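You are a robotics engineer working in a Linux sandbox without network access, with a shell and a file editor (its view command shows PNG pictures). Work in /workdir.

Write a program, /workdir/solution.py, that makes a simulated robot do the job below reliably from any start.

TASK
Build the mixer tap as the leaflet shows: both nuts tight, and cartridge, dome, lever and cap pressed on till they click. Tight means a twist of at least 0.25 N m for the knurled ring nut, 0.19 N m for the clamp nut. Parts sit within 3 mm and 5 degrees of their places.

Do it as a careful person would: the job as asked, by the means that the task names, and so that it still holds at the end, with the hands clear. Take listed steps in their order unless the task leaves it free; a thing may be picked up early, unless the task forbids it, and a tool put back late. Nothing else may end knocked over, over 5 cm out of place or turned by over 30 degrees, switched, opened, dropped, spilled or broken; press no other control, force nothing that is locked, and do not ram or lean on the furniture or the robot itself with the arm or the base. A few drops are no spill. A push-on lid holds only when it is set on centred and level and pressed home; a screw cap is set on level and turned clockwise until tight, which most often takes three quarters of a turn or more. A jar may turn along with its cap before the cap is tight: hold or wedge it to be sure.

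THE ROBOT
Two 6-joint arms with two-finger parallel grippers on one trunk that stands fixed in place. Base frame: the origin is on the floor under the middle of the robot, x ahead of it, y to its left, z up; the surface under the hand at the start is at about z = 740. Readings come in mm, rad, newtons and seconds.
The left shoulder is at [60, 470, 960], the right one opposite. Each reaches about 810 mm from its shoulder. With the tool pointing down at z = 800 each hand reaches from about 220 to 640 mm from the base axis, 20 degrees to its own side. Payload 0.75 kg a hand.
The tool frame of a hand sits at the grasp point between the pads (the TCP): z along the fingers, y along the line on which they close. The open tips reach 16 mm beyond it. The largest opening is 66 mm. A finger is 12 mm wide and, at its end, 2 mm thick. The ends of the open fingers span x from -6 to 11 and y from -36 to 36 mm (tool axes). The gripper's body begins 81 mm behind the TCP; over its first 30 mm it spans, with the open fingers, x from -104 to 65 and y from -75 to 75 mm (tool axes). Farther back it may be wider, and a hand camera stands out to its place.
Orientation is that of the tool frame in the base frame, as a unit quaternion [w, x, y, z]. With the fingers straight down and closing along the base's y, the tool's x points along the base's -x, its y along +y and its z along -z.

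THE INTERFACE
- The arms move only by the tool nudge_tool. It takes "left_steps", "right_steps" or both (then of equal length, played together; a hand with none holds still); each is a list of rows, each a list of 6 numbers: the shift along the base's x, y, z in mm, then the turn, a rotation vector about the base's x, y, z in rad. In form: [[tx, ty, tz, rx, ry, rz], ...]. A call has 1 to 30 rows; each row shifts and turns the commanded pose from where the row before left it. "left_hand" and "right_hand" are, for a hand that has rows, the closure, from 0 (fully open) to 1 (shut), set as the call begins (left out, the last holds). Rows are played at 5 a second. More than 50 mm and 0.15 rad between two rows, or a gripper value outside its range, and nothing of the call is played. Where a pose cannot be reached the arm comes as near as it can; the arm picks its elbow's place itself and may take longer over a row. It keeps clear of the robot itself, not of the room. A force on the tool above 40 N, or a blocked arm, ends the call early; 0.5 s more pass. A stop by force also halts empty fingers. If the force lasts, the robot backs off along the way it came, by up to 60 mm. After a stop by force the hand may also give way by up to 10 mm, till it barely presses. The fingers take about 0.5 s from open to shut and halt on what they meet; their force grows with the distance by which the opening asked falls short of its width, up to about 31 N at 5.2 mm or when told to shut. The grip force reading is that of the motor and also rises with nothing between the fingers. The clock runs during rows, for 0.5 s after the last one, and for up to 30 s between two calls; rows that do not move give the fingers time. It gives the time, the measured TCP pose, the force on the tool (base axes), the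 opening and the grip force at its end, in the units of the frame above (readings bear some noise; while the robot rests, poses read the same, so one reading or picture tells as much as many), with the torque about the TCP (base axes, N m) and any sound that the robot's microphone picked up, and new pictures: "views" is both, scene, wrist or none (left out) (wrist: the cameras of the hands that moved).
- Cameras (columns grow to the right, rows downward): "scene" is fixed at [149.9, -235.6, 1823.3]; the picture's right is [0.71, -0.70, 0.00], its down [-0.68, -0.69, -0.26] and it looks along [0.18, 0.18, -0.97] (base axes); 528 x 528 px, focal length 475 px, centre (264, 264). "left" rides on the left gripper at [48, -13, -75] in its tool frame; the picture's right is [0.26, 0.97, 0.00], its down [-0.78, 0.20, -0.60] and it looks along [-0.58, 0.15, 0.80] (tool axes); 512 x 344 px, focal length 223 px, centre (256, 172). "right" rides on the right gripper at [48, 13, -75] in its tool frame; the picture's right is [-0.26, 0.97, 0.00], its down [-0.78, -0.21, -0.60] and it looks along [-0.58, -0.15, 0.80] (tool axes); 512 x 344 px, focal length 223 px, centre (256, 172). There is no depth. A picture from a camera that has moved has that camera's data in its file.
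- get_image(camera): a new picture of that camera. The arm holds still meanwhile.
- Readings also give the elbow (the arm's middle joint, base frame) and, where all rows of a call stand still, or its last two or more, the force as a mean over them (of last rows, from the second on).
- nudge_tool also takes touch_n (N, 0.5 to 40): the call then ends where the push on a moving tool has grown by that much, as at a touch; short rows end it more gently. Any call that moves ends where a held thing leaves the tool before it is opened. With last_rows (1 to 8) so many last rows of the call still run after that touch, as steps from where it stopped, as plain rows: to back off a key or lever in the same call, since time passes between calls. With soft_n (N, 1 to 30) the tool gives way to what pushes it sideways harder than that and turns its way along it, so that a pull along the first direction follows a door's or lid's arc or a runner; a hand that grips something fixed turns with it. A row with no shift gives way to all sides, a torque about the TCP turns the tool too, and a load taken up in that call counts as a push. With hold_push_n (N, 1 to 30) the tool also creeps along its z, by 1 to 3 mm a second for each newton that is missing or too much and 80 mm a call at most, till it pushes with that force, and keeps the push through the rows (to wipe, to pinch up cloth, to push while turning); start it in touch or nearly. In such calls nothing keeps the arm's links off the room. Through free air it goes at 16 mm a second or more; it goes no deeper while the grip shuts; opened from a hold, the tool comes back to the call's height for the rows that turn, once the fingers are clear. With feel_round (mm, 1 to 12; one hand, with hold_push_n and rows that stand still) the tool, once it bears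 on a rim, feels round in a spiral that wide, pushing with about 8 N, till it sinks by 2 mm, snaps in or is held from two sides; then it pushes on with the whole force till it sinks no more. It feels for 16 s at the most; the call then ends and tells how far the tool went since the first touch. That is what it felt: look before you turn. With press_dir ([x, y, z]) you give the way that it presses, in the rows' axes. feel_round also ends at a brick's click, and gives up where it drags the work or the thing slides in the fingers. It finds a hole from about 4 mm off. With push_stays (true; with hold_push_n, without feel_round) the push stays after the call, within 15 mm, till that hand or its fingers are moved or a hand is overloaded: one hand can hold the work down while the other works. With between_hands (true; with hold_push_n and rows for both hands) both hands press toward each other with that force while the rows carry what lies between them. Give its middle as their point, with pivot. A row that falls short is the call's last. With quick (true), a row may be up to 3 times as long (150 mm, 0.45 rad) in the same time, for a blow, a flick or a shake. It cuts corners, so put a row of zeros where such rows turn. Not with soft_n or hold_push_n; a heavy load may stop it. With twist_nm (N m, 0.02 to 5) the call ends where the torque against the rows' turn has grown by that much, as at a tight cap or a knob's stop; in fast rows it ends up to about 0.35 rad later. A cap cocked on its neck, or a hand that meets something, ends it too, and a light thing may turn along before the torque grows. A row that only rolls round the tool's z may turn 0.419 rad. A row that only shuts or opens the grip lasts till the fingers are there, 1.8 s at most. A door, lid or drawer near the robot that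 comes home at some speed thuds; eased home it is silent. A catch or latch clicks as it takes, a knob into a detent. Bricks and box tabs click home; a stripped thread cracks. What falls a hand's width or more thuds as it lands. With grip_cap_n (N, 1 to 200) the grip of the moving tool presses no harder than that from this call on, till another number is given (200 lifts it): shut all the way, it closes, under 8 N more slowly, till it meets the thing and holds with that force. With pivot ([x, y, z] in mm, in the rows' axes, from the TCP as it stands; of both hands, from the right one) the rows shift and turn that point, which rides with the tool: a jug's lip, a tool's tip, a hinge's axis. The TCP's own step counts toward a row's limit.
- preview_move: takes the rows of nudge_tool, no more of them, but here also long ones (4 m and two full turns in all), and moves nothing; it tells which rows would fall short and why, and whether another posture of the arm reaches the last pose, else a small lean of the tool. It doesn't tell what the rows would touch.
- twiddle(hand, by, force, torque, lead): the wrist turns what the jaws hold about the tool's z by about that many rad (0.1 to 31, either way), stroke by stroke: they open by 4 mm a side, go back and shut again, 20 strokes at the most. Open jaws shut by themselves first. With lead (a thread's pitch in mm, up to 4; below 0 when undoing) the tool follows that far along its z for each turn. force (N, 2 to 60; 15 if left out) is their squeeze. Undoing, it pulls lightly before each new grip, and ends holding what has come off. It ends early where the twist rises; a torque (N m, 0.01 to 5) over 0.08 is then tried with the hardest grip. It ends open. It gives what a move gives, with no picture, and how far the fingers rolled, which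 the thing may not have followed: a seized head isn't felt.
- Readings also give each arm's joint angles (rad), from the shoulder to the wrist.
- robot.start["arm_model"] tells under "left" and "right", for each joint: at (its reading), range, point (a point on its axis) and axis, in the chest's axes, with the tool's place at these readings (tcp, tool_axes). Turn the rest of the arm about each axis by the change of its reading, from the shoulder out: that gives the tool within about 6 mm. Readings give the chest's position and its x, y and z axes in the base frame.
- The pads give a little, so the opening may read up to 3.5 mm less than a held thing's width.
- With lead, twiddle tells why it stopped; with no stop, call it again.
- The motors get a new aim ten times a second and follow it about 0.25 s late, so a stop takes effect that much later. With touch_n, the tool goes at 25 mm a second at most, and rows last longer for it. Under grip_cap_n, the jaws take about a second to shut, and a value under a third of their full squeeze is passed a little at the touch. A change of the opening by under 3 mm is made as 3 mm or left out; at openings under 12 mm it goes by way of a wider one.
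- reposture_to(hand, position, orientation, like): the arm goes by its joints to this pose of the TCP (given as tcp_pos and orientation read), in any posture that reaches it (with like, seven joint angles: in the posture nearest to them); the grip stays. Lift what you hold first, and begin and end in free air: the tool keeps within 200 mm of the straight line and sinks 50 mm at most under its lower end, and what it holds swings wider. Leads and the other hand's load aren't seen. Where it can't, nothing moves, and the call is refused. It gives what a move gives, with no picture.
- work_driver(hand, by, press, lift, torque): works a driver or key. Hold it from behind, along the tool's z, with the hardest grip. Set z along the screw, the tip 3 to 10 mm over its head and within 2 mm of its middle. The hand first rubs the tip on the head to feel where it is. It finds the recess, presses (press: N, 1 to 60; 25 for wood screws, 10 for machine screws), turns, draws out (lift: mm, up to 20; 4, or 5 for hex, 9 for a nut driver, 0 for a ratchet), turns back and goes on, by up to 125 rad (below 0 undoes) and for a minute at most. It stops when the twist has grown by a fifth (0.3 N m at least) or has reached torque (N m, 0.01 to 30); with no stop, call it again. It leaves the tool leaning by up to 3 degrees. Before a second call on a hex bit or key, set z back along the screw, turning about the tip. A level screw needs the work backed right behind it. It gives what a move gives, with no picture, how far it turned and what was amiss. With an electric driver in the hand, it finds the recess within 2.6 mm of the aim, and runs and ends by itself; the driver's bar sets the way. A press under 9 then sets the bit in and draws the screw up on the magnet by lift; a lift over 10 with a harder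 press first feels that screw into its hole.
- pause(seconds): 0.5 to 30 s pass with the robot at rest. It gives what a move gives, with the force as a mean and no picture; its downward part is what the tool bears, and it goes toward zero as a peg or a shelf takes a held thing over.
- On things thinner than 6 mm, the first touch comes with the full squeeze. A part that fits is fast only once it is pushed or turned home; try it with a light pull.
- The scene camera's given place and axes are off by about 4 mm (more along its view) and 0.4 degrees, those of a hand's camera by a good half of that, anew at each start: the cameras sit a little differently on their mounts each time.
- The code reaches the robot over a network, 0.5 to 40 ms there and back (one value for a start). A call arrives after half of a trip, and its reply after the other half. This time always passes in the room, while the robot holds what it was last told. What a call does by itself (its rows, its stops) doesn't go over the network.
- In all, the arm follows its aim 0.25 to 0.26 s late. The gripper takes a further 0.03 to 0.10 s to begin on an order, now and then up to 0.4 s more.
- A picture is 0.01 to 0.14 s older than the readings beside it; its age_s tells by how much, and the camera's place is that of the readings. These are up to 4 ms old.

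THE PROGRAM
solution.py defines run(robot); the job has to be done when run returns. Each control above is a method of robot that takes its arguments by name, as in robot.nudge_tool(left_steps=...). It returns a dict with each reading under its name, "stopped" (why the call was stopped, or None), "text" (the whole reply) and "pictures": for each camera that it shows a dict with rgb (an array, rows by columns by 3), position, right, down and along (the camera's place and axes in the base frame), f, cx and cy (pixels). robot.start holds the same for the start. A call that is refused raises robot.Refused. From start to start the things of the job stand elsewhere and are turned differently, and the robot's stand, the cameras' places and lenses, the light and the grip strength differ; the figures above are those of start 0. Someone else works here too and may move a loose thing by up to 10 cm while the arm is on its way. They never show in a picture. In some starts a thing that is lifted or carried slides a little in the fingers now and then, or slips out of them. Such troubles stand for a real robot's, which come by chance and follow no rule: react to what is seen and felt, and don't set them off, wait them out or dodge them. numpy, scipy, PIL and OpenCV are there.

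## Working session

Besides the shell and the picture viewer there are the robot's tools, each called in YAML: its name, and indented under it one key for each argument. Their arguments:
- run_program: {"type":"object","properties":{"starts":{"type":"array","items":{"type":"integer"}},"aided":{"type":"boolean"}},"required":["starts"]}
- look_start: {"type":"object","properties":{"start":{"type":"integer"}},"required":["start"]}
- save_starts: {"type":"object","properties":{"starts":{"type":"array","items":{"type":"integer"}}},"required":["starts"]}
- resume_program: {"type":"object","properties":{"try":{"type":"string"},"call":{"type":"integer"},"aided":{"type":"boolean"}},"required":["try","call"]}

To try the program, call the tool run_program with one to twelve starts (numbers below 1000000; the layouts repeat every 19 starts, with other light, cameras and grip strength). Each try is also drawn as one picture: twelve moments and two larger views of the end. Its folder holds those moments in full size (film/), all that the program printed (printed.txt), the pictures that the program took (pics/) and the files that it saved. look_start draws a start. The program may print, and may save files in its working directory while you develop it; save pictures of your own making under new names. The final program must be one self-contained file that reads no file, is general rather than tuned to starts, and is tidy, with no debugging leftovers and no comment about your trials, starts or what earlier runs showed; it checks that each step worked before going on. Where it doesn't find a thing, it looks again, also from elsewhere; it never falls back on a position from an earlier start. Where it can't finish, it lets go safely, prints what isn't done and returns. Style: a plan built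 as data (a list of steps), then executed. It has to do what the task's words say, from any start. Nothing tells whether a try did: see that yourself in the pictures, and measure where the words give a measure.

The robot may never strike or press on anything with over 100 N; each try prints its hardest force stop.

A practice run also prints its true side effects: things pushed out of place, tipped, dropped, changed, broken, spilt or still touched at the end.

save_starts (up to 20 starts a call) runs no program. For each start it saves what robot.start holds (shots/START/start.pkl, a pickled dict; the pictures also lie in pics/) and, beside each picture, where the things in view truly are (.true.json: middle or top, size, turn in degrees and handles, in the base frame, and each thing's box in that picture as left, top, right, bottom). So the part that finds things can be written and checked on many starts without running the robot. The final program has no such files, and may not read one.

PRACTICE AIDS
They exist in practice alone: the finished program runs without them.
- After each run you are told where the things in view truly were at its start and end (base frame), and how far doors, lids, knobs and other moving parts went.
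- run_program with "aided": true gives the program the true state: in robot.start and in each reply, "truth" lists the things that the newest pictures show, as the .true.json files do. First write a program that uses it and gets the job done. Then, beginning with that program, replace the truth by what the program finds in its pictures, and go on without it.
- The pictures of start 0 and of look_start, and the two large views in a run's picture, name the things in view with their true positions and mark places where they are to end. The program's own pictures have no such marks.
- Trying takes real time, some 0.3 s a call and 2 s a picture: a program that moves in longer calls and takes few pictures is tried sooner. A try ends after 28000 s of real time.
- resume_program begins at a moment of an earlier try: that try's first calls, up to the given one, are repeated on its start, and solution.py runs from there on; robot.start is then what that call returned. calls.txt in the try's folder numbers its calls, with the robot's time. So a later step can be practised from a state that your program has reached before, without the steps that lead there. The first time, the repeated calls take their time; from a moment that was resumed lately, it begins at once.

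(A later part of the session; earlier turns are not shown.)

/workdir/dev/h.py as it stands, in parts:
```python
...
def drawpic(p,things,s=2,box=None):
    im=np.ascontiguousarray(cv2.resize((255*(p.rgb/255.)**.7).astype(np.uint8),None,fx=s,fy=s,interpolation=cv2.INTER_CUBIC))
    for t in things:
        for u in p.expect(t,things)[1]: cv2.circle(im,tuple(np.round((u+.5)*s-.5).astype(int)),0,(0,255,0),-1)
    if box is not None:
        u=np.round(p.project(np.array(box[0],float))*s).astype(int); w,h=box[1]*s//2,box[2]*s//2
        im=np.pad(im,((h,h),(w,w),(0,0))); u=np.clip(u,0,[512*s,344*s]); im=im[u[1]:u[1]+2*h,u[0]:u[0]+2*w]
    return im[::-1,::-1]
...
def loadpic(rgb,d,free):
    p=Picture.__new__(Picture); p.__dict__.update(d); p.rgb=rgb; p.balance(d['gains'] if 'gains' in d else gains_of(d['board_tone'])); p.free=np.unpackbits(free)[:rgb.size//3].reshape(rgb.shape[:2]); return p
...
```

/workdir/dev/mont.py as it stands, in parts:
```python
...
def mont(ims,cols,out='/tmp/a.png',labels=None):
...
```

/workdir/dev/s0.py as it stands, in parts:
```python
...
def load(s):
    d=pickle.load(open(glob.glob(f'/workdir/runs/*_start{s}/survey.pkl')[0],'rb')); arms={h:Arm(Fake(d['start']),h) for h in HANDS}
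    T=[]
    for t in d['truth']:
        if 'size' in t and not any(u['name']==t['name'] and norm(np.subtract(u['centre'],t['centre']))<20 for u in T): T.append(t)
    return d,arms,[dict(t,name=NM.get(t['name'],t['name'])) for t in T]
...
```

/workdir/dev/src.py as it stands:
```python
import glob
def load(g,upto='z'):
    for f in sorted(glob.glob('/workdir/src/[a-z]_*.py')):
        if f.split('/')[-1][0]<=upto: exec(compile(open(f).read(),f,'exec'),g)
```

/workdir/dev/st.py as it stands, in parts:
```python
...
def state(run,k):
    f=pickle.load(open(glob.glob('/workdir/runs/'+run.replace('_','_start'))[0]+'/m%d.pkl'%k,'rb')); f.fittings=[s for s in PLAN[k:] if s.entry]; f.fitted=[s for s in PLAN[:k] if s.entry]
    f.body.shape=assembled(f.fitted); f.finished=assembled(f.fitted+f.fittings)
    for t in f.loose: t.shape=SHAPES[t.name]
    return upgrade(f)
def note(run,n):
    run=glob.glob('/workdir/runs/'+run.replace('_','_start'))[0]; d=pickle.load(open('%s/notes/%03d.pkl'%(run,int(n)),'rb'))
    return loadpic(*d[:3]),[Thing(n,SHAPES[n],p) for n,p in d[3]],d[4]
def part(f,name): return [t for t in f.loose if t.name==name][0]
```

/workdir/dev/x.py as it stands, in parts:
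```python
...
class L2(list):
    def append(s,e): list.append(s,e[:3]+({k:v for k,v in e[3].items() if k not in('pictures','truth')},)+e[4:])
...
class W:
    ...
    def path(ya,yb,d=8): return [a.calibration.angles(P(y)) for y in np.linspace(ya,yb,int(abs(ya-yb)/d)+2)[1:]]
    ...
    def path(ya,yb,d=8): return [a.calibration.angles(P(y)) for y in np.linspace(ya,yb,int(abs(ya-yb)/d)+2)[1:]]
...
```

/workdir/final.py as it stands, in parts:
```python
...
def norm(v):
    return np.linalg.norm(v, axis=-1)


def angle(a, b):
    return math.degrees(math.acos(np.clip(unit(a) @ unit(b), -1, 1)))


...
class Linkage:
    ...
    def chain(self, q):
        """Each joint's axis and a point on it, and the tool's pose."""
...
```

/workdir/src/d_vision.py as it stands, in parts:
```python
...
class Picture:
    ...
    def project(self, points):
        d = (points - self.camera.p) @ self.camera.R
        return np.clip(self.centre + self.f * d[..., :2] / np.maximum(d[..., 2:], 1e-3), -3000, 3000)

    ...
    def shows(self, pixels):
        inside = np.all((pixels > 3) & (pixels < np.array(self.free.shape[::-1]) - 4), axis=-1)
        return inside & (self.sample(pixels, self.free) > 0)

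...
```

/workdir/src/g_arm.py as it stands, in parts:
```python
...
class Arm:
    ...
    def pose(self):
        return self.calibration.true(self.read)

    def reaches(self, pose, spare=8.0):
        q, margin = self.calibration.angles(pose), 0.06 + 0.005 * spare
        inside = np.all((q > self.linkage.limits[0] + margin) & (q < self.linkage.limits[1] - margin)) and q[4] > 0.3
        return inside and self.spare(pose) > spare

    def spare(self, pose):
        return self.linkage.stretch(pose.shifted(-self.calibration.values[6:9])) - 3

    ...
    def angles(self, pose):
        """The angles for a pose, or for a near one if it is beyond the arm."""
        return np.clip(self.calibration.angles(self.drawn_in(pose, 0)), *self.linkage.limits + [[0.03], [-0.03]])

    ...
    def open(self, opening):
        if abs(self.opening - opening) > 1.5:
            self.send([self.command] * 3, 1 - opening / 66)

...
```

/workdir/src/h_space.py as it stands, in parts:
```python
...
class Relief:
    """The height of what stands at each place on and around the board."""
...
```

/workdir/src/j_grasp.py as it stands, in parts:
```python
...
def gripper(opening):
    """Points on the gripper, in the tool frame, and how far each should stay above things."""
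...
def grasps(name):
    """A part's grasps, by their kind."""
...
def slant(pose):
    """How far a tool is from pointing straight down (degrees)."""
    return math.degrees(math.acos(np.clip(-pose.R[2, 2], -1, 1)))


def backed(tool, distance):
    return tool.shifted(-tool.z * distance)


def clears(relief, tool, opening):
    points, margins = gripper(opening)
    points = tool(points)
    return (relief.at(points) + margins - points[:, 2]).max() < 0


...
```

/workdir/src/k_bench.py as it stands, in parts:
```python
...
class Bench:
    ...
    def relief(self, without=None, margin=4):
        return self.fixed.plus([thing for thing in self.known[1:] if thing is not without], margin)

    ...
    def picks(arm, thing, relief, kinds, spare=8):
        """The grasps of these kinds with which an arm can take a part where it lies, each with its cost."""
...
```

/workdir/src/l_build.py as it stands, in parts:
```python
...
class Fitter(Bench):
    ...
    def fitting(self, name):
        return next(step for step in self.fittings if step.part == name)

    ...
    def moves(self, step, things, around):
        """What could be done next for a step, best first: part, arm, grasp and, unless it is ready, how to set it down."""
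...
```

```bash
cd /workdir; cat dev/k9.py dev/st.py dev/rf.py dev/sv.py dev/h.py; cat runs/039_start90/log.txt | head -40
```

```text
"""offline: mounts and first move for each fitting, from a saved state; set-downs are noisy.  k9.py run k [seed] [last]"""
import sys; sys.path.insert(0,'/workdir/dev')
from h import *
run,k=sys.argv[1:3]; k=int(k); rng=np.random.default_rng(int(sys.argv[3]) if len(sys.argv)>3 else 0); last=int(sys.argv[4]) if len(sys.argv)>4 else 99
from st import state; f=state(run,k)
def pick(arm,thing,grasp): f._p=(arm,thing,grasp); return True
def set_down(arm,tool,rest):
    a,t,g=f._p; print('   shift',t.name,a.hand,g.kind,t.centre,'->',rest.p,'t%d'%angle(rest.z,Z),'slant %d'%slant(tool)); t.pose=rest; t.pose=rest.turned(about(Z,rng.normal()*1),t.centre).shifted(rng.normal(size=3)*[2.5,2.5,0])
f.pick=pick; f.set_down=set_down
for s in PLAN[k:last]:
    t0=time.time()
    try:
        if s.action in (Fitter.stand_up,Fitter.make_room): s.action(f,s)
        elif s.entry:
            a,t,g=f.prepare(s,f.relief); m=f.mounts(s)[a,g.kind][1]
            print(s.part,a.hand,g.kind,'roll %d'%np.degrees(a.calibration.angles(f.seat(s.entry)@m.tool)[5]),'%.1fs'%(time.time()-t0)); f.attach(s,t)
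    except Trouble as e: print('TROUBLE',e)
import sys; sys.path.insert(0,'/workdir/dev')
from h import *
def state(run,k):
    f=pickle.load(open(glob.glob('/workdir/runs/'+run.replace('_','_start'))[0]+'/m%d.pkl'%k,'rb')); f.fittings=[s for s in PLAN[k:] if s.entry]; f.fitted=[s for s in PLAN[:k] if s.entry]
    f.body.shape=assembled(f.fitted); f.finished=assembled(f.fitted+f.fittings)
    for t in f.loose: t.shape=SHAPES[t.name]
    return upgrade(f)
def note(run,n):
    run=glob.glob('/workdir/runs/'+run.replace('_','_start'))[0]; d=pickle.load(open('%s/notes/%03d.pkl'%(run,int(n)),'rb'))
    return loadpic(*d[:3]),[Thing(n,SHAPES[n],p) for n,p in d[3]],d[4]
def part(f,name): return [t for t in f.loose if t.name==name][0]
"""rf.py run note name x y : guesses for one part from saved pictures"""
import sys; sys.path.insert(0,'/workdir/dev')
from h import *
def setup(run,note,m=1):
    run=glob.glob('/workdir/runs/'+run.replace('_','_start'))[0]
    pics=[loadpic(*d) for d in pickle.load(open('%s/notes/%03d.pkl'%(run,int(note)),'rb'))]
    f=pickle.load(open(run+'/m%d.pkl'%m,'rb'))
    for t in f.loose: t.shape=SHAPES[t.name]
    return f,pics,Haze(pics,f.ground)
if __name__=='__main__':
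    f,pics,haze=setup(*sys.argv[1:3]); name=sys.argv[3]; free=f.table*(haze.ground.heights<800)
    others=[t for t in f.loose if t.name!=name and (t.name in COLOURS or t.name in POINTED)]
    haze.shares[:BARE]*=free; taken=Relief(haze.ground.board).plus([f.body]+others,6).heights>TABLE_Z
    sh=SHAPES[name]
    for pose in guesses(name,haze,free*~taken):
        t=Thing(name,sh,pose); c=t.centre; tl=angle(pose.z,Z); w=sh.wires[skyline(sh,pose.R,COLOURS.get(name,PALE))]
        r=haze.rate(COLOURS.get(name,PALE),sh,w,[pose])[0]
        s=examine(t,best_views(t,pics,5),haze.ground,f.known[:2]); print(c,'t%d'%tl,'%.2f'%r,'->',t.centre,'t%d'%angle(t.pose.z,Z),'%.2f %d'%s)
"""sv.py run note x y z: crops of the survey pictures about a point"""
import sys; sys.path.insert(0,'/workdir/dev')
from h import *
run=glob.glob('/workdir/runs/'+sys.argv[1].replace('_','_start'))[0]
pics=[loadpic(*d) for d in pickle.load(open('%s/notes/%03d.pkl'%(run,int(sys.argv[2])),'rb'))]
P=np.array(list(map(float,sys.argv[3:6]))); ims=[];lab=[]
for k,p in enumerate(pics):
    if p.shows(p.project(P[None]))[0]: ims.append(drawpic(p,[],3,(P,80,70))); lab.append('%d d%d'%(k,norm(P-p.camera.p)))
mont(ims,6,labels=lab)
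"""dev harness: loads src, logs NOTEs to log.txt, pickles the fitter at each step"""
import resource,sys,pickle,os,time,traceback,glob; sys.path.insert(0,'/workdir/dev')
import src; src.load(globals(),'z'); OPTIONS=[]
from mont import *
np.set_printoptions(precision=1,suppress=True,linewidth=200)
NM={'tap body':'body','swivel spout':'spout','knurled ring nut':'ring nut','tap cartridge':'cartridge','dome cover':'dome','mixer lever':'lever','lever cap':'cap'}
class S: clock=0; n=0; truth=[]; calls=0; f=None; fitter=None
class Proxy:
    def __init__(s,r): s.r=r; s.start=r.start; s.Refused=r.Refused
    def __getattr__(s,k):
        f=getattr(s.r,k)
        def g(**a):
            r=f(**a); S.calls+=1; S.clock=r.get('clock',S.clock)
            if r.get('pictures') and 'truth' in r: S.truth=[dict(t,name=NM.get(t['name'],t['name'])) for t in r['truth'] if 'size' in t]
            ex=[l for l in r['text'].split('\n') if l.startswith('heard')]
            if ex or r.get('stopped'): NOTE('   !!',*ex,str(r.get('stopped'))[:110])
            return r
        return g
def drawpic(p,things,s=2,box=None):
    im=np.ascontiguousarray(cv2.resize((255*(p.rgb/255.)**.7).astype(np.uint8),None,fx=s,fy=s,interpolation=cv2.INTER_CUBIC))
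    for t in things:
        for u in p.expect(t,things)[1]: cv2.circle(im,tuple(np.round((u+.5)*s-.5).astype(int)),0,(0,255,0),-1)
    if box is not None:
        u=np.round(p.project(np.array(box[0],float))*s).astype(int); w,h=box[1]*s//2,box[2]*s//2
        im=np.pad(im,((h,h),(w,w),(0,0))); u=np.clip(u,0,[512*s,344*s]); im=im[u[1]:u[1]+2*h,u[0]:u[0]+2*w]
    return im[::-1,::-1]
def where(f,a):
    q=f.body.pose.inv@a.pose@a.load.pose; return np.r_[q.p,np.degrees(np.cross(Z,q.z))[:2]]
def fmt(v):
    if isinstance(v,(float,np.floating)): return '%.2f'%v
    if isinstance(v,np.ndarray): return '['+' '.join('%.1f'%x for x in v.ravel())+']'
    if isinstance(v,(list,tuple)): return '('+' '.join(map(fmt,v))+')'
    return str(v)
def bbc(t):
    P=t.pose(t.shape.surface(4)); return (P.min(0)+P.max(0))/2
def tru(t):
    c=[u for u in S.truth if u['name']==t.name]
    if not c: return ''
    u=min(c,key=lambda u:norm(u['centre']-t.centre)); return 'T%s t%d y%d'%(fmt(np.array(u['centre'])),u['tilt'],u['yaw'])
def meta(p): return dict({k:v for k,v in p.__dict__.items() if k not in('rgb','image','free')},gains=p.image.mean((0,1),dtype=float)/p.rgb.mean((0,1)))
def gains_of(tone): return BOARD_COLOUR/(np.exp(tone[2]+np.array([tone[0],0,tone[1]]))-4)
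def dump(f,name):
    r=f.robot; f.robot=None
    for a in f.arms: a.robot=None; a.reply={k:v for k,v in a.reply.items() if k!='pictures'}
    pickle.dump(f,open(name,'wb')); f.robot=r
    for a in f.arms: a.robot=r
def NOTE(*args,pic=None,mark=None,survey=None):
    if S.f is None: S.f=open('log.txt','a'); os.makedirs('notes',exist_ok=True)
    tail=''
    if pic:
        S.n+=1; p,th=pic; tail='#%d %s'%(S.n,tru(th[0]))
        cv2.imwrite('notes/%03d.jpg'%S.n,np.ascontiguousarray(drawpic(p,th,2)[...,::-1]),[cv2.IMWRITE_JPEG_QUALITY,92])
        pickle.dump((p.rgb,meta(p),np.packbits(p.free),[(t.name,t.pose) for t in th],S.truth),open('notes/%03d.pkl'%S.n,'wb'))
    if mark:
        f,k=mark; dump(f,'m%d.pkl'%k); tail='(%d) cpu %d calls %d'%(k,time.process_time(),S.calls)
        if getattr(S,'stop',None)==k: S.f.write('%.1f STOP (%d)\n'%(S.clock,k)); S.f.flush(); raise Stop
    if survey:
        f,pics,haze=survey; S.n+=1
        im=np.clip(np.stack([haze.shares[PALE,3]+haze.shares[SCARLET,3]+haze.shares[YELLOW,4],haze.shares[PALE,3]+haze.shares[YELLOW,4]+haze.shares[BLACK,4],haze.shares[PALE,3]+haze.shares[AZURE,5]],-1)*200+(1-f.table[...,None])*[0,0,55]+(f.fixed.heights[...,None]>f.bare.heights[...,None]+5)*[0,50,0],0,255).astype(np.uint8)
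        for t in f.loose: im.reshape(-1,3)[haze.ground.cells(t.pose(t.shape.wires[::3,:3]))]=(255,0,255)
        cv2.imwrite('notes/%03d.jpg'%S.n,cv2.resize(im[::-1,::-1,::-1],None,fx=2,fy=2))
        pickle.dump([(p.rgb,meta(p),np.packbits(p.free)) for p in pics],open('notes/%03d.pkl'%S.n,'wb'))
        sh={id(o[2]):o[0] for o in OPTIONS}
        tail='#%d '%S.n+'; '.join('%s %s t%d %.2f'%(t.name,fmt(t.centre),angle(t.pose.z,Z),sh.get(id(t),0)) for t in f.loose if args[0]=='found' or t.name==args[1]); OPTIONS.clear()
    S.f.write('%.1f '%S.clock+' '.join(map(fmt,args))+' '+tail+'\n'); S.f.flush()
class Stop(Exception): pass
def loadpic(rgb,d,free):
    p=Picture.__new__(Picture); p.__dict__.update(d); p.rgb=rgb; p.balance(d['gains'] if 'gains' in d else gains_of(d['board_tone'])); p.free=np.unpackbits(free)[:rgb.size//3].reshape(rgb.shape[:2]); return p
def guarded(fn):
    try: fn()
    except Stop: print('stopped as asked')
    except Exception: tb=traceback.format_exc(); print(tb[-700:]); NOTE('CRASH',tb)
    print('clock %d cpu %d calls %d rss %d'%(S.clock,time.process_time(),S.calls,resource.getrusage(0).ru_maxrss/1024))
def fresh(robot,stop=None):
    S.stop=stop; guarded(lambda:run(Proxy(robot)))
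def revive(robot,run_,k):
    f=pickle.load(open('/workdir/runs/%s/m%d.pkl'%(run_,k),'rb')); f.robot=r=Proxy(robot)
    f.fittings=[s for s in PLAN[k:] if s.entry]; f.fitted=[s for s in PLAN[:k] if s.entry]; f.body.shape=assembled(f.fitted); f.finished=assembled(f.fitted+f.fittings)
    for t in f.loose: t.shape=SHAPES[t.name]
    for a in f.arms:
        a.robot=r; a.note(robot.start)
        if not hasattr(a,'gains'): a.gains=gains_of(a.tone)
    return upgrade(f)
def resume(robot,run_,k,stop=None):
    S.stop=stop; guarded(lambda:carry_out(revive(robot,run_,k),PLAN[k:]))
def upgrade(f):
    if f.board is not None and f.fixed.heights.shape[0]!=Relief.SIZE[0]:
        n=Relief.SIZE[0]-f.fixed.heights.shape[0]; f.bare=bare_ground(f.board.pose); f.table=np.pad(f.table,((n,0),(0,0)))
        f.fixed=Relief(f.board.pose,np.float32(np.maximum(np.pad(f.fixed.heights,((n,0),(0,0)),'edge'),TRUNK_Z*(f.bare.places[...,0]<TRUNK_X))))
    return f
_send=Arm.send
def traced(arm,commands,closure=None,**o):
    r=_send(arm,commands,closure,**o)
    fr=sys._getframe(1); names=[]
    while fr and len(names)<3: names.append(fr.f_code.co_name); fr=fr.f_back
    loc=sys._getframe(1).f_locals; goal=loc['path'][-1] if 'path' in loc and len(loc['path']) else None
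    miss='' if goal is None else 'miss %s dq %s'%(fmt(arm.pose.p-arm.calibration.true(arm.linkage.chain(goal)[2]).p),fmt(np.degrees(arm.q-goal)))
    odd=[l for l in arm.reply['text'].split('\n') if not l.startswith(('left','right','chest','clock','force','mean','picture'))]
    with open('trace.txt','a') as t: t.write('%.1f %s %s n%d %s sp%d %s lead %s off %s F%s w%.0f %s\n'%(S.clock,arm.hand[0],'<'.join(names),len(commands),fmt(arm.pose.p),arm.spare(arm.pose),miss,fmt(np.degrees(commands[-1]-arm.q)),fmt(arm.play.state[:3]),fmt(arm.force),arm.opening,' | '.join(odd)[:200]))
    return r
Arm.send=traced
0.0 STEP find the parts (0) cpu 0 calls 0
44.2 calibrated left 10 0.66 [1.7 0.6 -0.1 -4.3 -1.6 1.2] [-22.2 1.1 -1.7] [478.2 -98.3 756.0] 
88.7 calibrated right 11 0.66 [0.9 -0.2 -0.2 -1.6 -0.9 -1.6] [-14.0 -2.1 -1.5] [478.7 -99.1 756.0] 
88.7 found #1 slide ring [402.7 111.1 766.6] t0 0.81; slide ring [503.1 111.5 766.6] t0 0.80; limiter ring [369.9 -53.3 760.2] t0 0.82; base seal [403.3 25.9 765.2] t0 0.55; cartridge [261.3 -168.1 757.3] t90 0.60; clamp nut [512.7 254.7 762.8] t29 0.57; cap [517.5 -480.2 746.0] t0 0.60; spout [518.8 -273.8 788.9] t1 0.57; lever [338.2 -330.2 762.4] t35 0.48; base ring [552.4 36.7 761.3] t0 0.79; dome [450.2 -289.2 773.0] t0 0.71; ring nut [349.2 247.1 754.3] t20 0.69
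88.7 STEP stand the cartridge up, so that it cannot roll (1) cpu 55 calls 46
88.7 TROUBLE there is no way to take hold of the cartridge 
120.5 STEP fit the base seal (2) cpu 68 calls 48
120.5 pick right base seal (0 5 0) [403.3 25.9 765.2] tilt 0.00 slant 5.00 
124.5 see base seal 0.64 [0.4 0.2 0.1] [0.0 -0.0 0.0] #2 T[416.0 26.0 765.0] t0 y-90
138.3 at [0.7 -0.1 0.7] [-2.2 -2.1 4.6] 
146.7 load base seal 4.60 0.88 [2.7 -0.3 -0.6] [2.8 -0.5 -0.0] #3 T[488.0 -102.0 904.0] t1 y-156
146.7 body 0.73 plate 50.47 [0.2 0.1 0.0] 0.41 #4 T[491.0 -99.0 820.0] t0 y-90
153.7 over right (0 5 0) 6.19 [-0.0 0.4 134.3 0.4 -0.4] 
158.9 hooked [-0.5 1.5 117.8 6.9 7.1] [1.6 0.6 5.6] 
171.6 body 0.73 plate 141.37 [0.0 0.1 -0.0] 0.39 #5 T[491.0 -99.0 820.0] t0 y-90
171.6 on tap? base seal 0.74 [0.3 -0.5 117.0] 23.31 1.33 #6 T[491.0 -100.0 875.0] t23 y-155
171.6 STEP fit the base ring (3) cpu 70 calls 84
171.6 pick left base ring (0 25 0) [552.4 36.7 761.3] tilt 0.02 slant 24.99 
182.6 see base ring 0.76 [-0.2 0.3 0.0] [-0.0 -0.0 0.0] #7 T[565.0 36.0 762.0] t0 y-175
189.4 at [0.1 -0.3 0.2] [-13.9 12.7 2.1] 
192.8 set down base ring [290.5 9.3 740.0] tilt 0.00 slant 25.00 
197.9 load base ring 57.50 0.72 [-0.3 -0.1 -0.0] [-0.1 -0.5 0.5] #8 T[303.0 12.0 767.0] t0 y130
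200.8 down [1.4 1.3 -0.1] [-4.0 6.6 2.7] 
205.7 see base ring 0.78 [-0.3 0.9 -0.0] [0.0 -0.0 -0.0] #9 T[304.0 12.0 746.0] t0 y131
205.7 pick right base ring (0 5 0) [291.3 11.7 745.5] tilt 0.00 slant 5.00 
215.4 see base ring 0.59 [0.5 -1.4 0.0] [0.0 0.0 -0.0] #10 T[304.0 12.0 746.0] t0 y131
227.9 at [-0.7 0.3 -0.9] [0.1 -0.1 9.1] 
236.3 load base ring 57.30 0.54 [-0.3 0.1 -0.9] [0.2 -0.3 -0.1] #11 T[493.0 -100.0 909.0] t0 y129
236.3 body 0.55 plate 49.94 [0.5 0.1 -0.0] 0.29 #12 T[491.0 -99.0 820.0] t0 y-90
238.8 over right (0 5 0) 4.69 [-0.4 -0.1 133.0 -0.2 -0.1] 
240.3 lower [-0.2 0.7 121.2 0.0 -0.1] [1.5 2.1 3.3] 
241.8 lower [0.8 0.8 112.2 0.1 0.0] [1.0 2.6 5.3] 
243.4 lower [0.2 -0.1 101.9 0.1 0.2] [0.4 0.4 2.9] 
244.9 lower [0.0 -0.4 91.8 -0.2 0.2] [0.6 0.6 2.7] 
246.4 lower [0.1 -0.6 80.9 -0.1 -0.0] [2.1 2.0 3.3] 
247.9 lower [-0.4 0.4 69.2 0.2 -0.0] [2.6 1.0 3.3] 
249.5 lower [-0.1 0.1 58.5 0.1 -0.1] [1.6 -0.5 3.0] 
251.0 lower [-0.3 -0.3 47.2 -0.1 -0.2] [-1.5 -1.9 2.0] 
252.3 lower [-0.5 0.3 41.8 0.0 0.0] [-3.1 -2.1 1.6] 
257.9 STEP fit the lower slide ring (4) cpu 72 calls 136
```

```bash
mkdir -p /tmp/w; cd /tmp/w; export OMP_NUM_THREADS=1 OPENBLAS_NUM_THREADS=1; grep -n "TROUBLE\|search\|STEP" /workdir/runs/039_start90/log.txt | cut -c1-220 | tail -22; cat > t1.py <<'E'
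import sys; sys.path.insert(0,'/workdir/dev')
from st import *
f=state('039_90',1); t=part(f,'cartridge'); print(t.pose.p,t.pose.z,t.centre)
for label in ('as is','no trunk'):
    if label=='no trunk':
        h=f.fixed.heights.copy(); h[h==TRUNK_Z]=TABLE_Z; f.fixed=Relief(f.board.pose,h)
    for m,sp in ((4,8),(1,1)):
        ps=[p for a in f.arms for p in f.picks(a,t,f.relief(t,m),grasps('cartridge'),sp)]
        print(label,m,len(ps),sorted({(p[1].hand[0],p[2].kind[:2]) for p in ps}))
    mv=next(f.moves(f.fitting('cartridge'),[t],f.later),None); print(mv and (mv[1].hand,mv[2].kind,mv[4].p))
    if mv:
        tool=t.pose@mv[2].tool; a=mv[1]
        for back in (0,42):
            rd=a.linkage.chain(a.angles(backed(tool,back)))[2]; P=rd(gripper(66)[0]); Q=backed(tool,back)(gripper(66)[0]); print('min x read',P[P[:,2]<835][:,0].min(),'true',Q[Q[:,2]<850][:,0].min())
E
python3 t1.py
```

```text
1:0.0 STEP find the parts (0) cpu 0 calls 0
5:88.7 STEP stand the cartridge up, so that it cannot roll (1) cpu 55 calls 46
6:88.7 TROUBLE there is no way to take hold of the cartridge 
7:120.5 STEP fit the base seal (2) cpu 68 calls 48
17:171.6 STEP fit the base ring (3) cpu 70 calls 84
40:257.9 STEP fit the lower slide ring (4) cpu 72 calls 136
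64:339.1 STEP make room for the spout (5) cpu 75 calls 183
65:339.1 STEP fit the spout (6) cpu 76 calls 183
81:382.4 STEP fit the upper slide ring (7) cpu 77 calls 209
99:456.6 STEP start the ring nut (8) cpu 79 calls 252
117:530.4 STEP point the spout to the front (9) cpu 82 calls 291
123:565.1 STEP tighten the ring nut (10) cpu 84 calls 310
136:709.6 STEP set the cartridge in (11) cpu 86 calls 372
137:724.1 searched cartridge False (([261.5 -168.2 757.4] 90.01)) #43 cartridge [261.5 -168.2 757.4] t90 0.66
138:724.1 TROUBLE there is no way to take hold of the cartridge 
139:754.0 searched cartridge False (([261.4 -168.1 757.4] 90.01)) #44 cartridge [261.4 -168.1 757.4] t90 0.63
140:754.0 TROUBLE there is no way to take hold of the cartridge 
141:783.5 searched cartridge False (([261.3 -168.1 757.4] 90.01)) #45 cartridge [261.3 -168.1 757.4] t90 0.64
142:783.5 TROUBLE there is no way to take hold of the cartridge 
143:811.9 searched cartridge False (([261.5 -168.2 757.4] 90.01)) #46 cartridge [261.5 -168.2 757.4] t90 0.64
144:811.9 TROUBLE there is no way to take hold of the cartridge 
[ 254.2 -145.2  757.3] [ 0.3 -1.  -0. ] [ 261.3 -168.1  757.3]
as is 4 0 []
as is 1 0 []
None
no trunk 4 0 []
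no trunk 1 0 []
None
```

```bash
cd /tmp/w; export OMP_NUM_THREADS=1 OPENBLAS_NUM_THREADS=1; grep -n "found\|search\|TROUBLE" /workdir/runs/039_start83/log.txt | cut -c1-900; python3 /workdir/dev/sv.py 039_83 1 516 -457 746; ls /workdir/runs | tail -20; grep -n -i "cap" /workdir/runs/038*/printed.txt | head -5
```

```text
4:90.4 found #1 slide ring [521.6 99.7 766.6] t0 0.84; slide ring [421.3 99.4 766.7] t0 0.79; clamp nut [451.1 196.4 769.0] t0 0.75; limiter ring [378.7 -141.2 760.1] t0 0.80; base seal [421.8 13.9 765.3] t0 0.61; cartridge [467.9 -226.1 780.1] t0 0.50; spout [536.1 -286.0 789.9] t1 0.57; lever [405.1 -317.1 768.0] t0 0.61; base ring [521.8 14.7 761.4] t0 0.88; dome [468.0 -300.8 773.0] t0 0.70; ring nut [369.3 227.6 756.0] t22 0.67
241:1193.9 searched cap True () #68 
242:1193.9 TROUBLE the cap is not in sight 
243:1300.9 searched cap True (([523.3 -465.8 750.8] 131.51)) #69 cap [523.3 -465.8 750.8] t131 0.32
244:1300.9 TROUBLE there is no way to take hold of the cap 
245:1344.9 searched cap False () #70 
246:1435.9 searched cap True () #71 
247:1435.9 TROUBLE the cap is not in sight 
248:1543.5 searched cap True () #72 
249:1543.5 TROUBLE the cap is not in sight 
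036_start65
036_start66
036_start67
036_start68
036_start69
036_start70
037_start66
038_start66
039_start77
039_start81
039_start82
039_start83
039_start84
039_start90
039_start91
039_start92
039_start93
039_start94
040_start94
041_start91
```

```bash
cd /tmp/w; export OMP_NUM_THREADS=1 OPENBLAS_NUM_THREADS=1; cat > t2.py <<'E'
import sys; sys.path.insert(0,'/workdir/dev')
from st import *
f=state('039_90',1); t=part(f,'cartridge')
r=f.relief(t,4)
xs=np.arange(200,345,8.); ys=np.arange(-100,-250,-8.)
print('    ',' '.join('%3d'%x for x in xs))
for y in ys: print('%4d'%y,' '.join('%3d'%(r.at(np.array([x,y,0.]))-740) for x in xs))
from collections import Counter
for a in f.arms:
    c=Counter()
    for kind,vs in grasps('cartridge').items():
        for g in vs:
            if t.pose.R[2]@g.tool.z>-0.55: continue
            tool=t.pose@g.tool; o=g.pinch.opening
            why='spare' if a.spare(tool)<=8 else 'clear' if not all(clears(r,backed(tool,b),o) for b in (0,20,42)) else 'clear66' if not clears(r,backed(tool,42),66) else 'reach' if not a.reaches(tool,8) else 'reach42' if not a.reaches(backed(tool,42),0) else 'ok'
            c[why]+=1
            if why.startswith('reach') and slant(tool)<12: print(a.hand,kind,np.degrees(a.calibration.angles(tool)))
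    print(a.hand,c)
print(np.degrees(f.arms[0].linkage.limits))
E
python3 t2.py
```

```text
     200 208 216 224 232 240 248 256 264 272 280 288 296 304 312 320 328 336 344
-100  23  23  23  23  23   2   0   0   0   0   0   0   0   0   0   0   0   0   0
-108  23  23  23  23  23   2   0   0   0   0   0   0   0   0   0   0   0   0   0
-116  23  23  23  23   2   2   0   0   0   0   0   0   0   0   0   0   0   0   0
-124  23  23  23  23   2   2   0   0   0   0   0   0   0   0   0   0   0   0   0
-132  23  23  23  23  23   2   0   0   0   0   0   0   0   0   0   0   0   0   0
-140  23  23  23  23  23   2   0   0   0   0   0   0   0   0   0   0   0   0   0
-148  23  23  23  23   2   2   0   0   0   0   0   0   0   0   0   0   0   0   0
-156  23  23  23  23   2   2   0   0   0   0   0   0   0   0   0   0   0   0   0
-164  23  23  23  23   2   2   0   0   0   0   0   0   0   0   0   0   0   0   0
-172  23  23  23  23  23   2   0   0   0   0   0   0   0   0   0   0   0   0   0
-180  23  23  23  23  23   2   0   0   0   0   0   0   0   0   0   0   0   0   0
-188  23  23  23  23  23   2   0   0   0   0   0   0   0   0   0   0   0   0   0
-196  23  23  23  23  23   2   0   0   0   0   0   0   0   0   0   0   0   0   0
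-204  23  23  23  23  23  23   0   0   0   0   0   0   0   0   0   0   0   0   0
-212  23  23  23  23  23  23   0   0   0   0   0   0   0   0   0   0   0   0   0
-220  23  23  23  23  23  23   0   0   0   0   0   0   0   0   0   0   0   0   0
-228  23  23  23  23  23  23   0   0   0   0   0   0   0   0   0   0   0   0   0
-236  23  23  23  23  23  23   0   0   0   0   0   0   0   0   0   0   0   0   0
-244  23  23  23  23  23  23   0   0   0   0   0   0   0   0   0   0   0   0   0
left Counter({'spare': 222, 'clear': 66})
right Counter({'clear': 288})
[[-175.   -92.8   -9.2 -175.  -105.  -175. ]
 [ 175.    81.2  166.8  175.   126.   175. ]]
```

View /tmp/a.png

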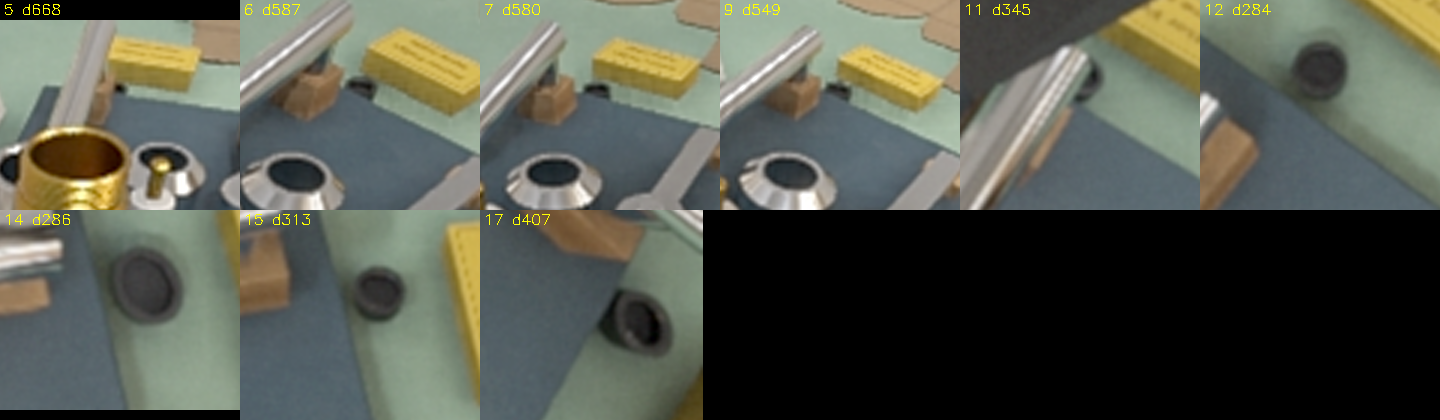

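```bash
cd /workdir; export OMP_NUM_THREADS=1 OPENBLAS_NUM_THREADS=1; python3 - <<'E'
import cv2,numpy as np
a=[cv2.imread('runs/039_start%d/notes/001.jpg'%k) for k in (90,83)]
print(a[0].shape)
b=cv2.imread('runs/039_start90/pics/000_scene.png'); 
import glob; print(glob.glob('runs/039_start90/pics/*')[:5])
im=np.vstack(a); 
b=cv2.imread(sorted(glob.glob('runs/039_start90/pics/*scene*.png'))[0]); c=cv2.imread(sorted(glob.glob('runs/039_start83/pics/*scene*.png'))[0])
s=np.vstack([cv2.resize(x,(556,556)) for x in (b,c)])
cv2.imwrite('/tmp/a.png',np.hstack([im,s]))
E
cd /tmp/w; python3 /workdir/dev/rf.py 039_83 1 cap
```

```text
(556, 960, 3)
['runs/039_start90/pics/014_left.png', 'runs/039_start90/pics/149_right.json', 'runs/039_start90/pics/007_left.json', 'runs/039_start90/pics/265_left.png', 'runs/039_start90/pics/462_right.json']
[ 377.4 -141.9  762. ] t0 0.24 -> [ 378.3 -140.9  761.9] t0 0.54 64
[ 510.7 -461.4  752.8] t46 0.18 -> [ 519.9 -462.   753.6] t38 0.25 59
[432.4 102.3 767.2] t23 0.11 -> [431.7 102.7 766. ] t31 0.26 71
[ 510.7 -461.4  752.2] t128 0.26 -> [ 519.6 -466.1  744.6] t179 0.24 102
[ 510.7 -461.4  753.3] t56 0.25 -> [ 520.9 -465.8  746.1] t0 0.27 56
[ 510.7 -461.4  751.6] t136 0.21 -> [ 519.6 -466.1  744.6] t179 0.24 103
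[436.7  18.3 765.4] t153 0.14 -> [440.2  16.5 764.3] t160 0.18 123
```

View /tmp/a.png

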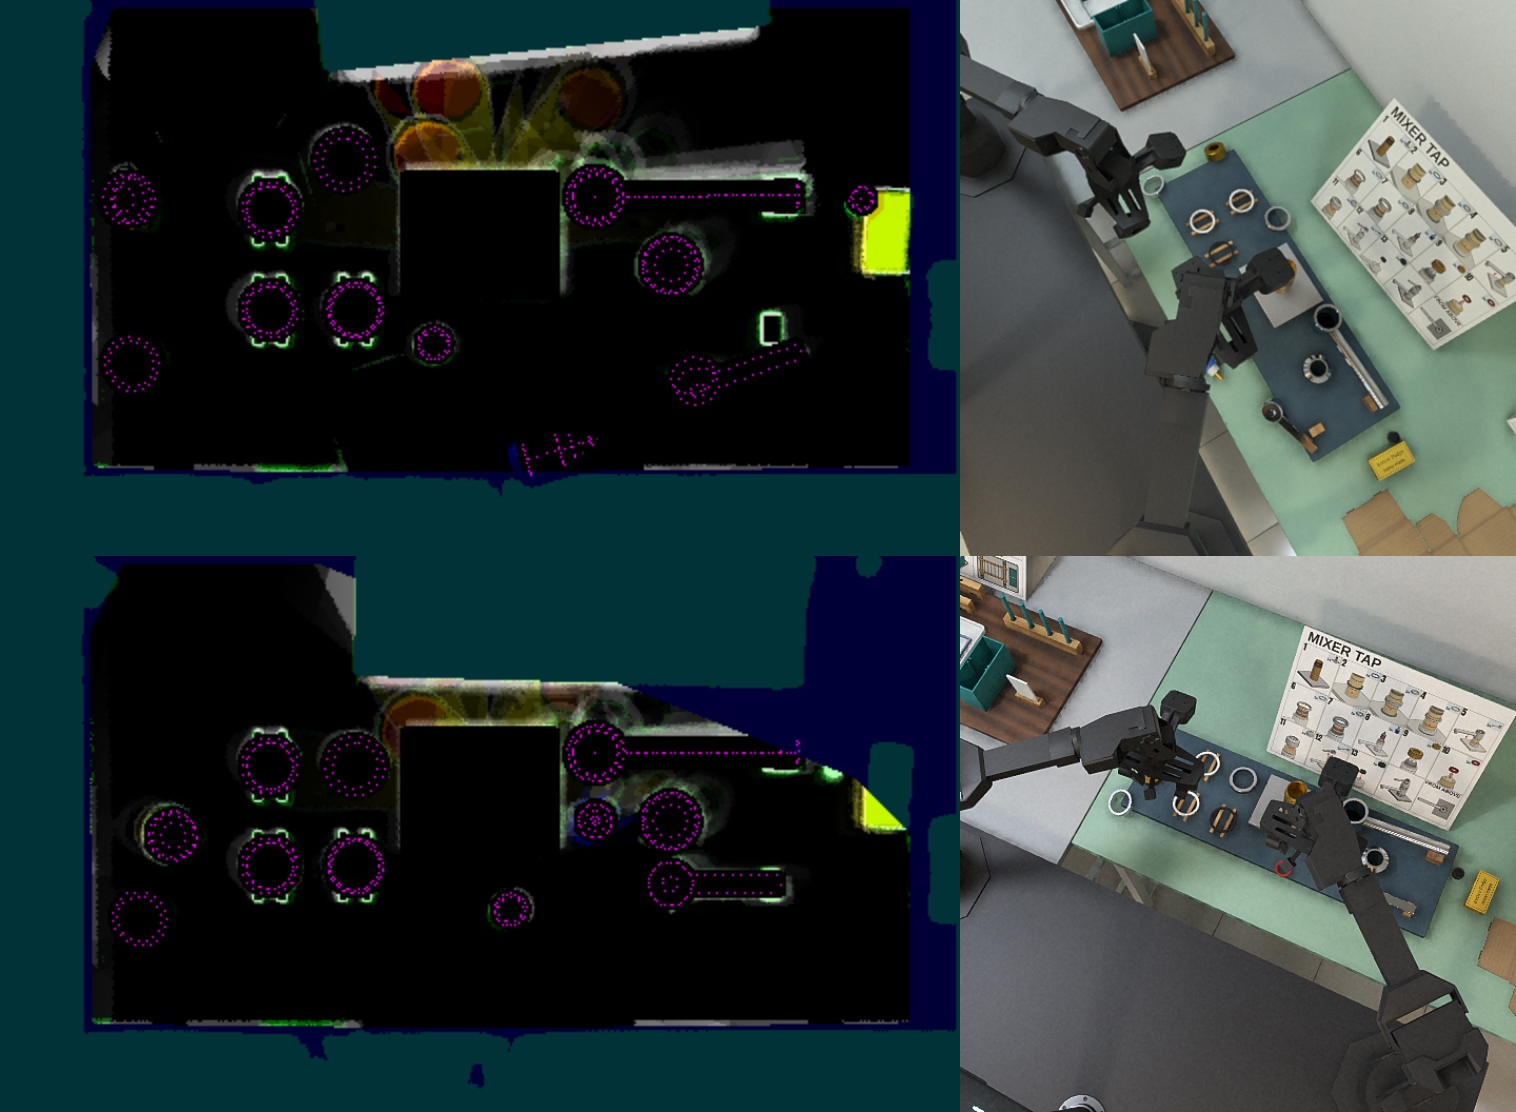

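```bash
cd /workdir; export OMP_NUM_THREADS=1 OPENBLAS_NUM_THREADS=1; grep -H "see cap" runs/03[5-9]*/log.txt | cut -c1-170; grep -H -o "cap \[[^;]*" runs/03[5-9]*/log.txt | grep " t[0-9]* 0\." | cut -c1-100
```

```text
runs/035_start40/log.txt:1508.0 see cap 0.70 [1.2 1.0 -0.0] [0.0 0.0 -0.1] #91 T[451.0 -432.0 761.0] t0 y7
runs/035_start41/log.txt:1197.5 see cap 0.68 [0.1 0.1 -0.0] [0.0 -0.0 -0.0] #76 T[486.0 -461.0 745.0] t180 y177
runs/035_start41/log.txt:1224.9 see cap 0.54 [-1.3 -0.2 -0.0] [0.0 -0.0 -0.1] #78 T[468.0 -410.0 761.0] t180 y-92
runs/035_start41/log.txt:1231.3 see cap 0.46 [-0.1 0.3 0.0] [-0.0 0.0 -0.1] #79 T[468.0 -410.0 761.0] t180 y-92
runs/035_start41/log.txt:1258.3 see cap 0.45 [-2.8 2.0 0.0] [-0.0 0.0 -0.7] #81 T[454.0 -409.0 768.0] t90 y-30
runs/035_start41/log.txt:1265.5 see cap 0.53 [-0.9 -0.5 0.0] [0.0 -0.0 0.4] #82 T[454.0 -409.0 768.0] t90 y-30
runs/035_start41/log.txt:1291.4 see cap 0.61 [0.7 -0.5 -0.0] [-0.0 -0.0 0.0] #84 T[460.0 -410.0 761.0] t0 y-105
runs/035_start41/log.txt:1298.0 see cap 0.76 [-0.6 0.3 -0.0] [-0.0 -0.0 -0.3] #85 T[460.0 -410.0 761.0] t0 y-105
runs/036_start57/log.txt:1247.8 see cap 0.70 [0.1 0.0 -0.7] [0.1 0.1 0.1] #67 T[301.0 -187.0 753.0] t51 y-46
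runs/036_start57/log.txt:1275.2 see cap 0.76 [-0.1 0.6 0.0] [0.0 0.0 -0.0] #69 T[335.0 -205.0 761.0] t0 y-19
runs/036_start57/log.txt:1281.5 see cap 0.79 [0.1 -0.1 -0.0] [0.0 0.0 0.3] #70 T[335.0 -205.0 761.0] t0 y-19
runs/036_start61/log.txt:1278.5 see cap 0.79 [0.0 -0.2 -0.0] [-0.0 0.0 -0.1] #70 T[400.0 -429.0 761.0] t0 y91
runs/036_start66/log.txt:1663.5 see cap 0.04 [0.2 0.2 0.0] [-0.0 0.0 -0.0] #83 T[368.0 -346.0 761.0] t0 y123
runs/036_start66/log.txt:1687.5 see cap 0.47 [0.3 0.3 0.3] [-0.1 -0.0 -0.0] #85 T[368.0 -346.0 761.0] t0 y123
runs/036_start66/log.txt:1728.8 see cap 0.71 [-5.7 -3.7 0.0] [0.0 -0.0 -0.1] #87 T[386.0 -312.0 761.0] t0 y64
runs/036_start66/log.txt:1733.8 see cap 0.58 [-0.1 0.1 0.0] [-0.0 0.0 -0.0] #88 T[386.0 -312.0 761.0] t0 y64
runs/036_start67/log.txt:1437.2 see cap 0.64 [0.6 0.8 -0.0] [0.0 -0.0 -0.0] #78 T[459.0 -406.0 761.0] t0 y-111
runs/036_start68/log.txt:1367.0 see cap 0.65 [2.0 1.7 -0.0] [0.0 -0.0 0.0] #85 T[372.0 -353.0 761.0] t0 y-134
runs/036_start69/log.txt:1240.5 see cap 0.69 [0.7 1.1 0.0] [-0.0 0.0 0.1] #66 T[411.0 -368.0 761.0] t0 y-90
runs/036_start70/log.txt:425.5 see cap 0.75 [-1.2 -1.1 -0.0] [-0.0 -0.0 0.0] #22 T[373.0 -78.0 761.0] t0 y76
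runs/036_start70/log.txt:457.0 see cap 0.86 [0.6 -0.9 -0.0] [0.0 -0.0 -0.0] #24 T[330.0 -107.0 745.0] t0 y120
runs/036_start70/log.txt:1585.9 see cap 0.87 [-0.6 0.5 -0.0] [-0.0 0.0 0.1] #93 T[330.0 -107.0 745.0] t0 y120
runs/039_start77/log.txt:1133.4 see cap 0.78 [-0.2 -0.1 -0.0] [0.0 0.0 0.2] #69 T[430.0 -359.0 761.0] t0 y47
runs/039_start81/log.txt:1289.0 see cap 0.69 [0.4 0.9 -0.0] [-0.0 -0.0 -0.2] #76 T[384.0 -184.0 761.0] t0 y-170
runs/039_start82/log.txt:1291.8 see cap 0.38 [1.9 -1.3 -0.1] [-0.5 -0.1 -0.3] #86 T[416.0 -398.0 752.0] t49 y-153
runs/039_start82/log.txt:1320.4 see cap 0.70 [3.2 0.2 0.0] [-0.0 -0.0 0.1] #88 T[450.0 -360.0 761.0] t0 y-71
runs/039_start82/log.txt:1326.6 see cap 0.71 [-2.3 0.6 0.0] [-0.0 -0.0 -0.1] #89 T[450.0 -360.0 761.0] t0 y-71
runs/039_start84/log.txt:1253.0 see cap 0.71 [0.5 0.3 -0.0] [-0.0 -0.0 0.0] #80 T[461.0 -420.0 761.0] t0 y-13
runs/039_start91/log.txt:1450.3 see cap 0.62 [1.5 1.1 -0.0] [-0.0 0.0 -0.1] #80 T[442.0 -249.0 761.0] t0 y-95
runs/039_start92/log.txt:1410.7 see cap 0.78 [1.6 0.9 -0.0] [0.0 -0.0 0.0] #88 T[388.0 -185.0 761.0] t0 y-86
runs/039_start93/log.txt:1105.6 see cap 0.83 [0.6 0.4 0.0] [0.0 -0.0 -0.0] #68 T[471.0 -433.0 761.0] t0 y72
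runs/039_start94/log.txt:1251.7 see cap 0.76 [0.4 0.8 -0.0] [0.0 -0.0 -0.1] #84 T[395.0 -381.0 761.0] t0 y-87
runs/035_start38/log.txt:cap [301.9 -183.9 753.3] t52 0.76
runs/035_start40/log.txt:cap [448.7 -440.8 762.0] t0 0.93
runs/035_start41/log.txt:cap [482.0 -461.7 744.5] t179 0.75
runs/035_start44/log.txt:cap [408.7 -404.0 754.0] t55 0.67
runs/035_start49/log.txt:cap [365.5 -357.2 762.0] t0 0.63
runs/036_start57/log.txt:cap [295.6 -190.8 753.3] t53 0.78
runs/036_start61/log.txt:cap [403.5 -433.7 762.0] t0 0.82
runs/036_start65/log.txt:cap [466.1 -426.2 762.1] t0 0.77
runs/036_start66/log.txt:cap [371.0 -340.1 762.0] t0 0.78
runs/036_start66/log.txt:cap [362.0 -350.7 759.4] t46 0.54
runs/036_start67/log.txt:cap [466.8 -407.2 762.1] t0 0.58
runs/036_start68/log.txt:cap [365.0 -358.9 762.0] t0 0.77
runs/036_start69/log.txt:cap [416.7 -364.5 762.1] t0 0.67
runs/036_start70/log.txt:cap [369.4 -78.6 762.0] t0 0.73
runs/039_start77/log.txt:cap [428.1 -368.8 762.1] t0 0.76
runs/039_start81/log.txt:cap [394.9 -167.9 762.0] t0 0.79
runs/039_start82/log.txt:cap [407.1 -394.6 754.1] t54 0.66
runs/039_start83/log.txt:cap [523.3 -465.8 750.8] t131 0.32
runs/039_start84/log.txt:cap [461.2 -408.0 762.0] t0 0.81
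runs/039_start90/log.txt:cap [517.5 -480.2 746.0] t0 0.60
runs/039_start91/log.txt:cap [435.5 -252.7 762.0] t0 0.87
runs/039_start92/log.txt:cap [377.1 -182.6 762.1] t0 0.68
runs/039_start93/log.txt:cap [466.0 -427.9 762.1] t0 0.74
runs/039_start94/log.txt:cap [398.4 -362.2 762.0] t0 0.89
```

```bash
cd /tmp/w; export OMP_NUM_THREADS=1 OPENBLAS_NUM_THREADS=1; cat > c1.py <<'E'
import sys; sys.path.insert(0,'/workdir/dev')
from st import *
L=[('035_41',76),('035_41',78),('035_41',79),('035_41',81),('035_41',84),('035_41',85),('035_40',91),('036_57',67),('036_70',24),('039_82',86),('039_91',80),('036_66',85)]
ims=[];lab=[]
for r,n in L:
    p,th,T=note(r,n); ims.append(drawpic(p,[],4,(th[0].centre,60,55))); lab.append('%s t%d'%(r,angle(th[0].pose.z,Z)))
run='/workdir/runs/039_start90'; pics=[loadpic(*d) for d in pickle.load(open(run+'/notes/001.pkl','rb'))]
P=np.array([517.5,-480.2,746])
for k,p in enumerate(pics):
    if p.shows(p.project(P[None]))[0] and norm(P-p.camera.p)<450: ims.append(drawpic(p,[],4,(P,60,55))); lab.append('90: %d d%d'%(k,norm(P-p.camera.p)))
mont(ims,6,labels=lab)
E
python3 c1.py
```

```text
(no output)
```

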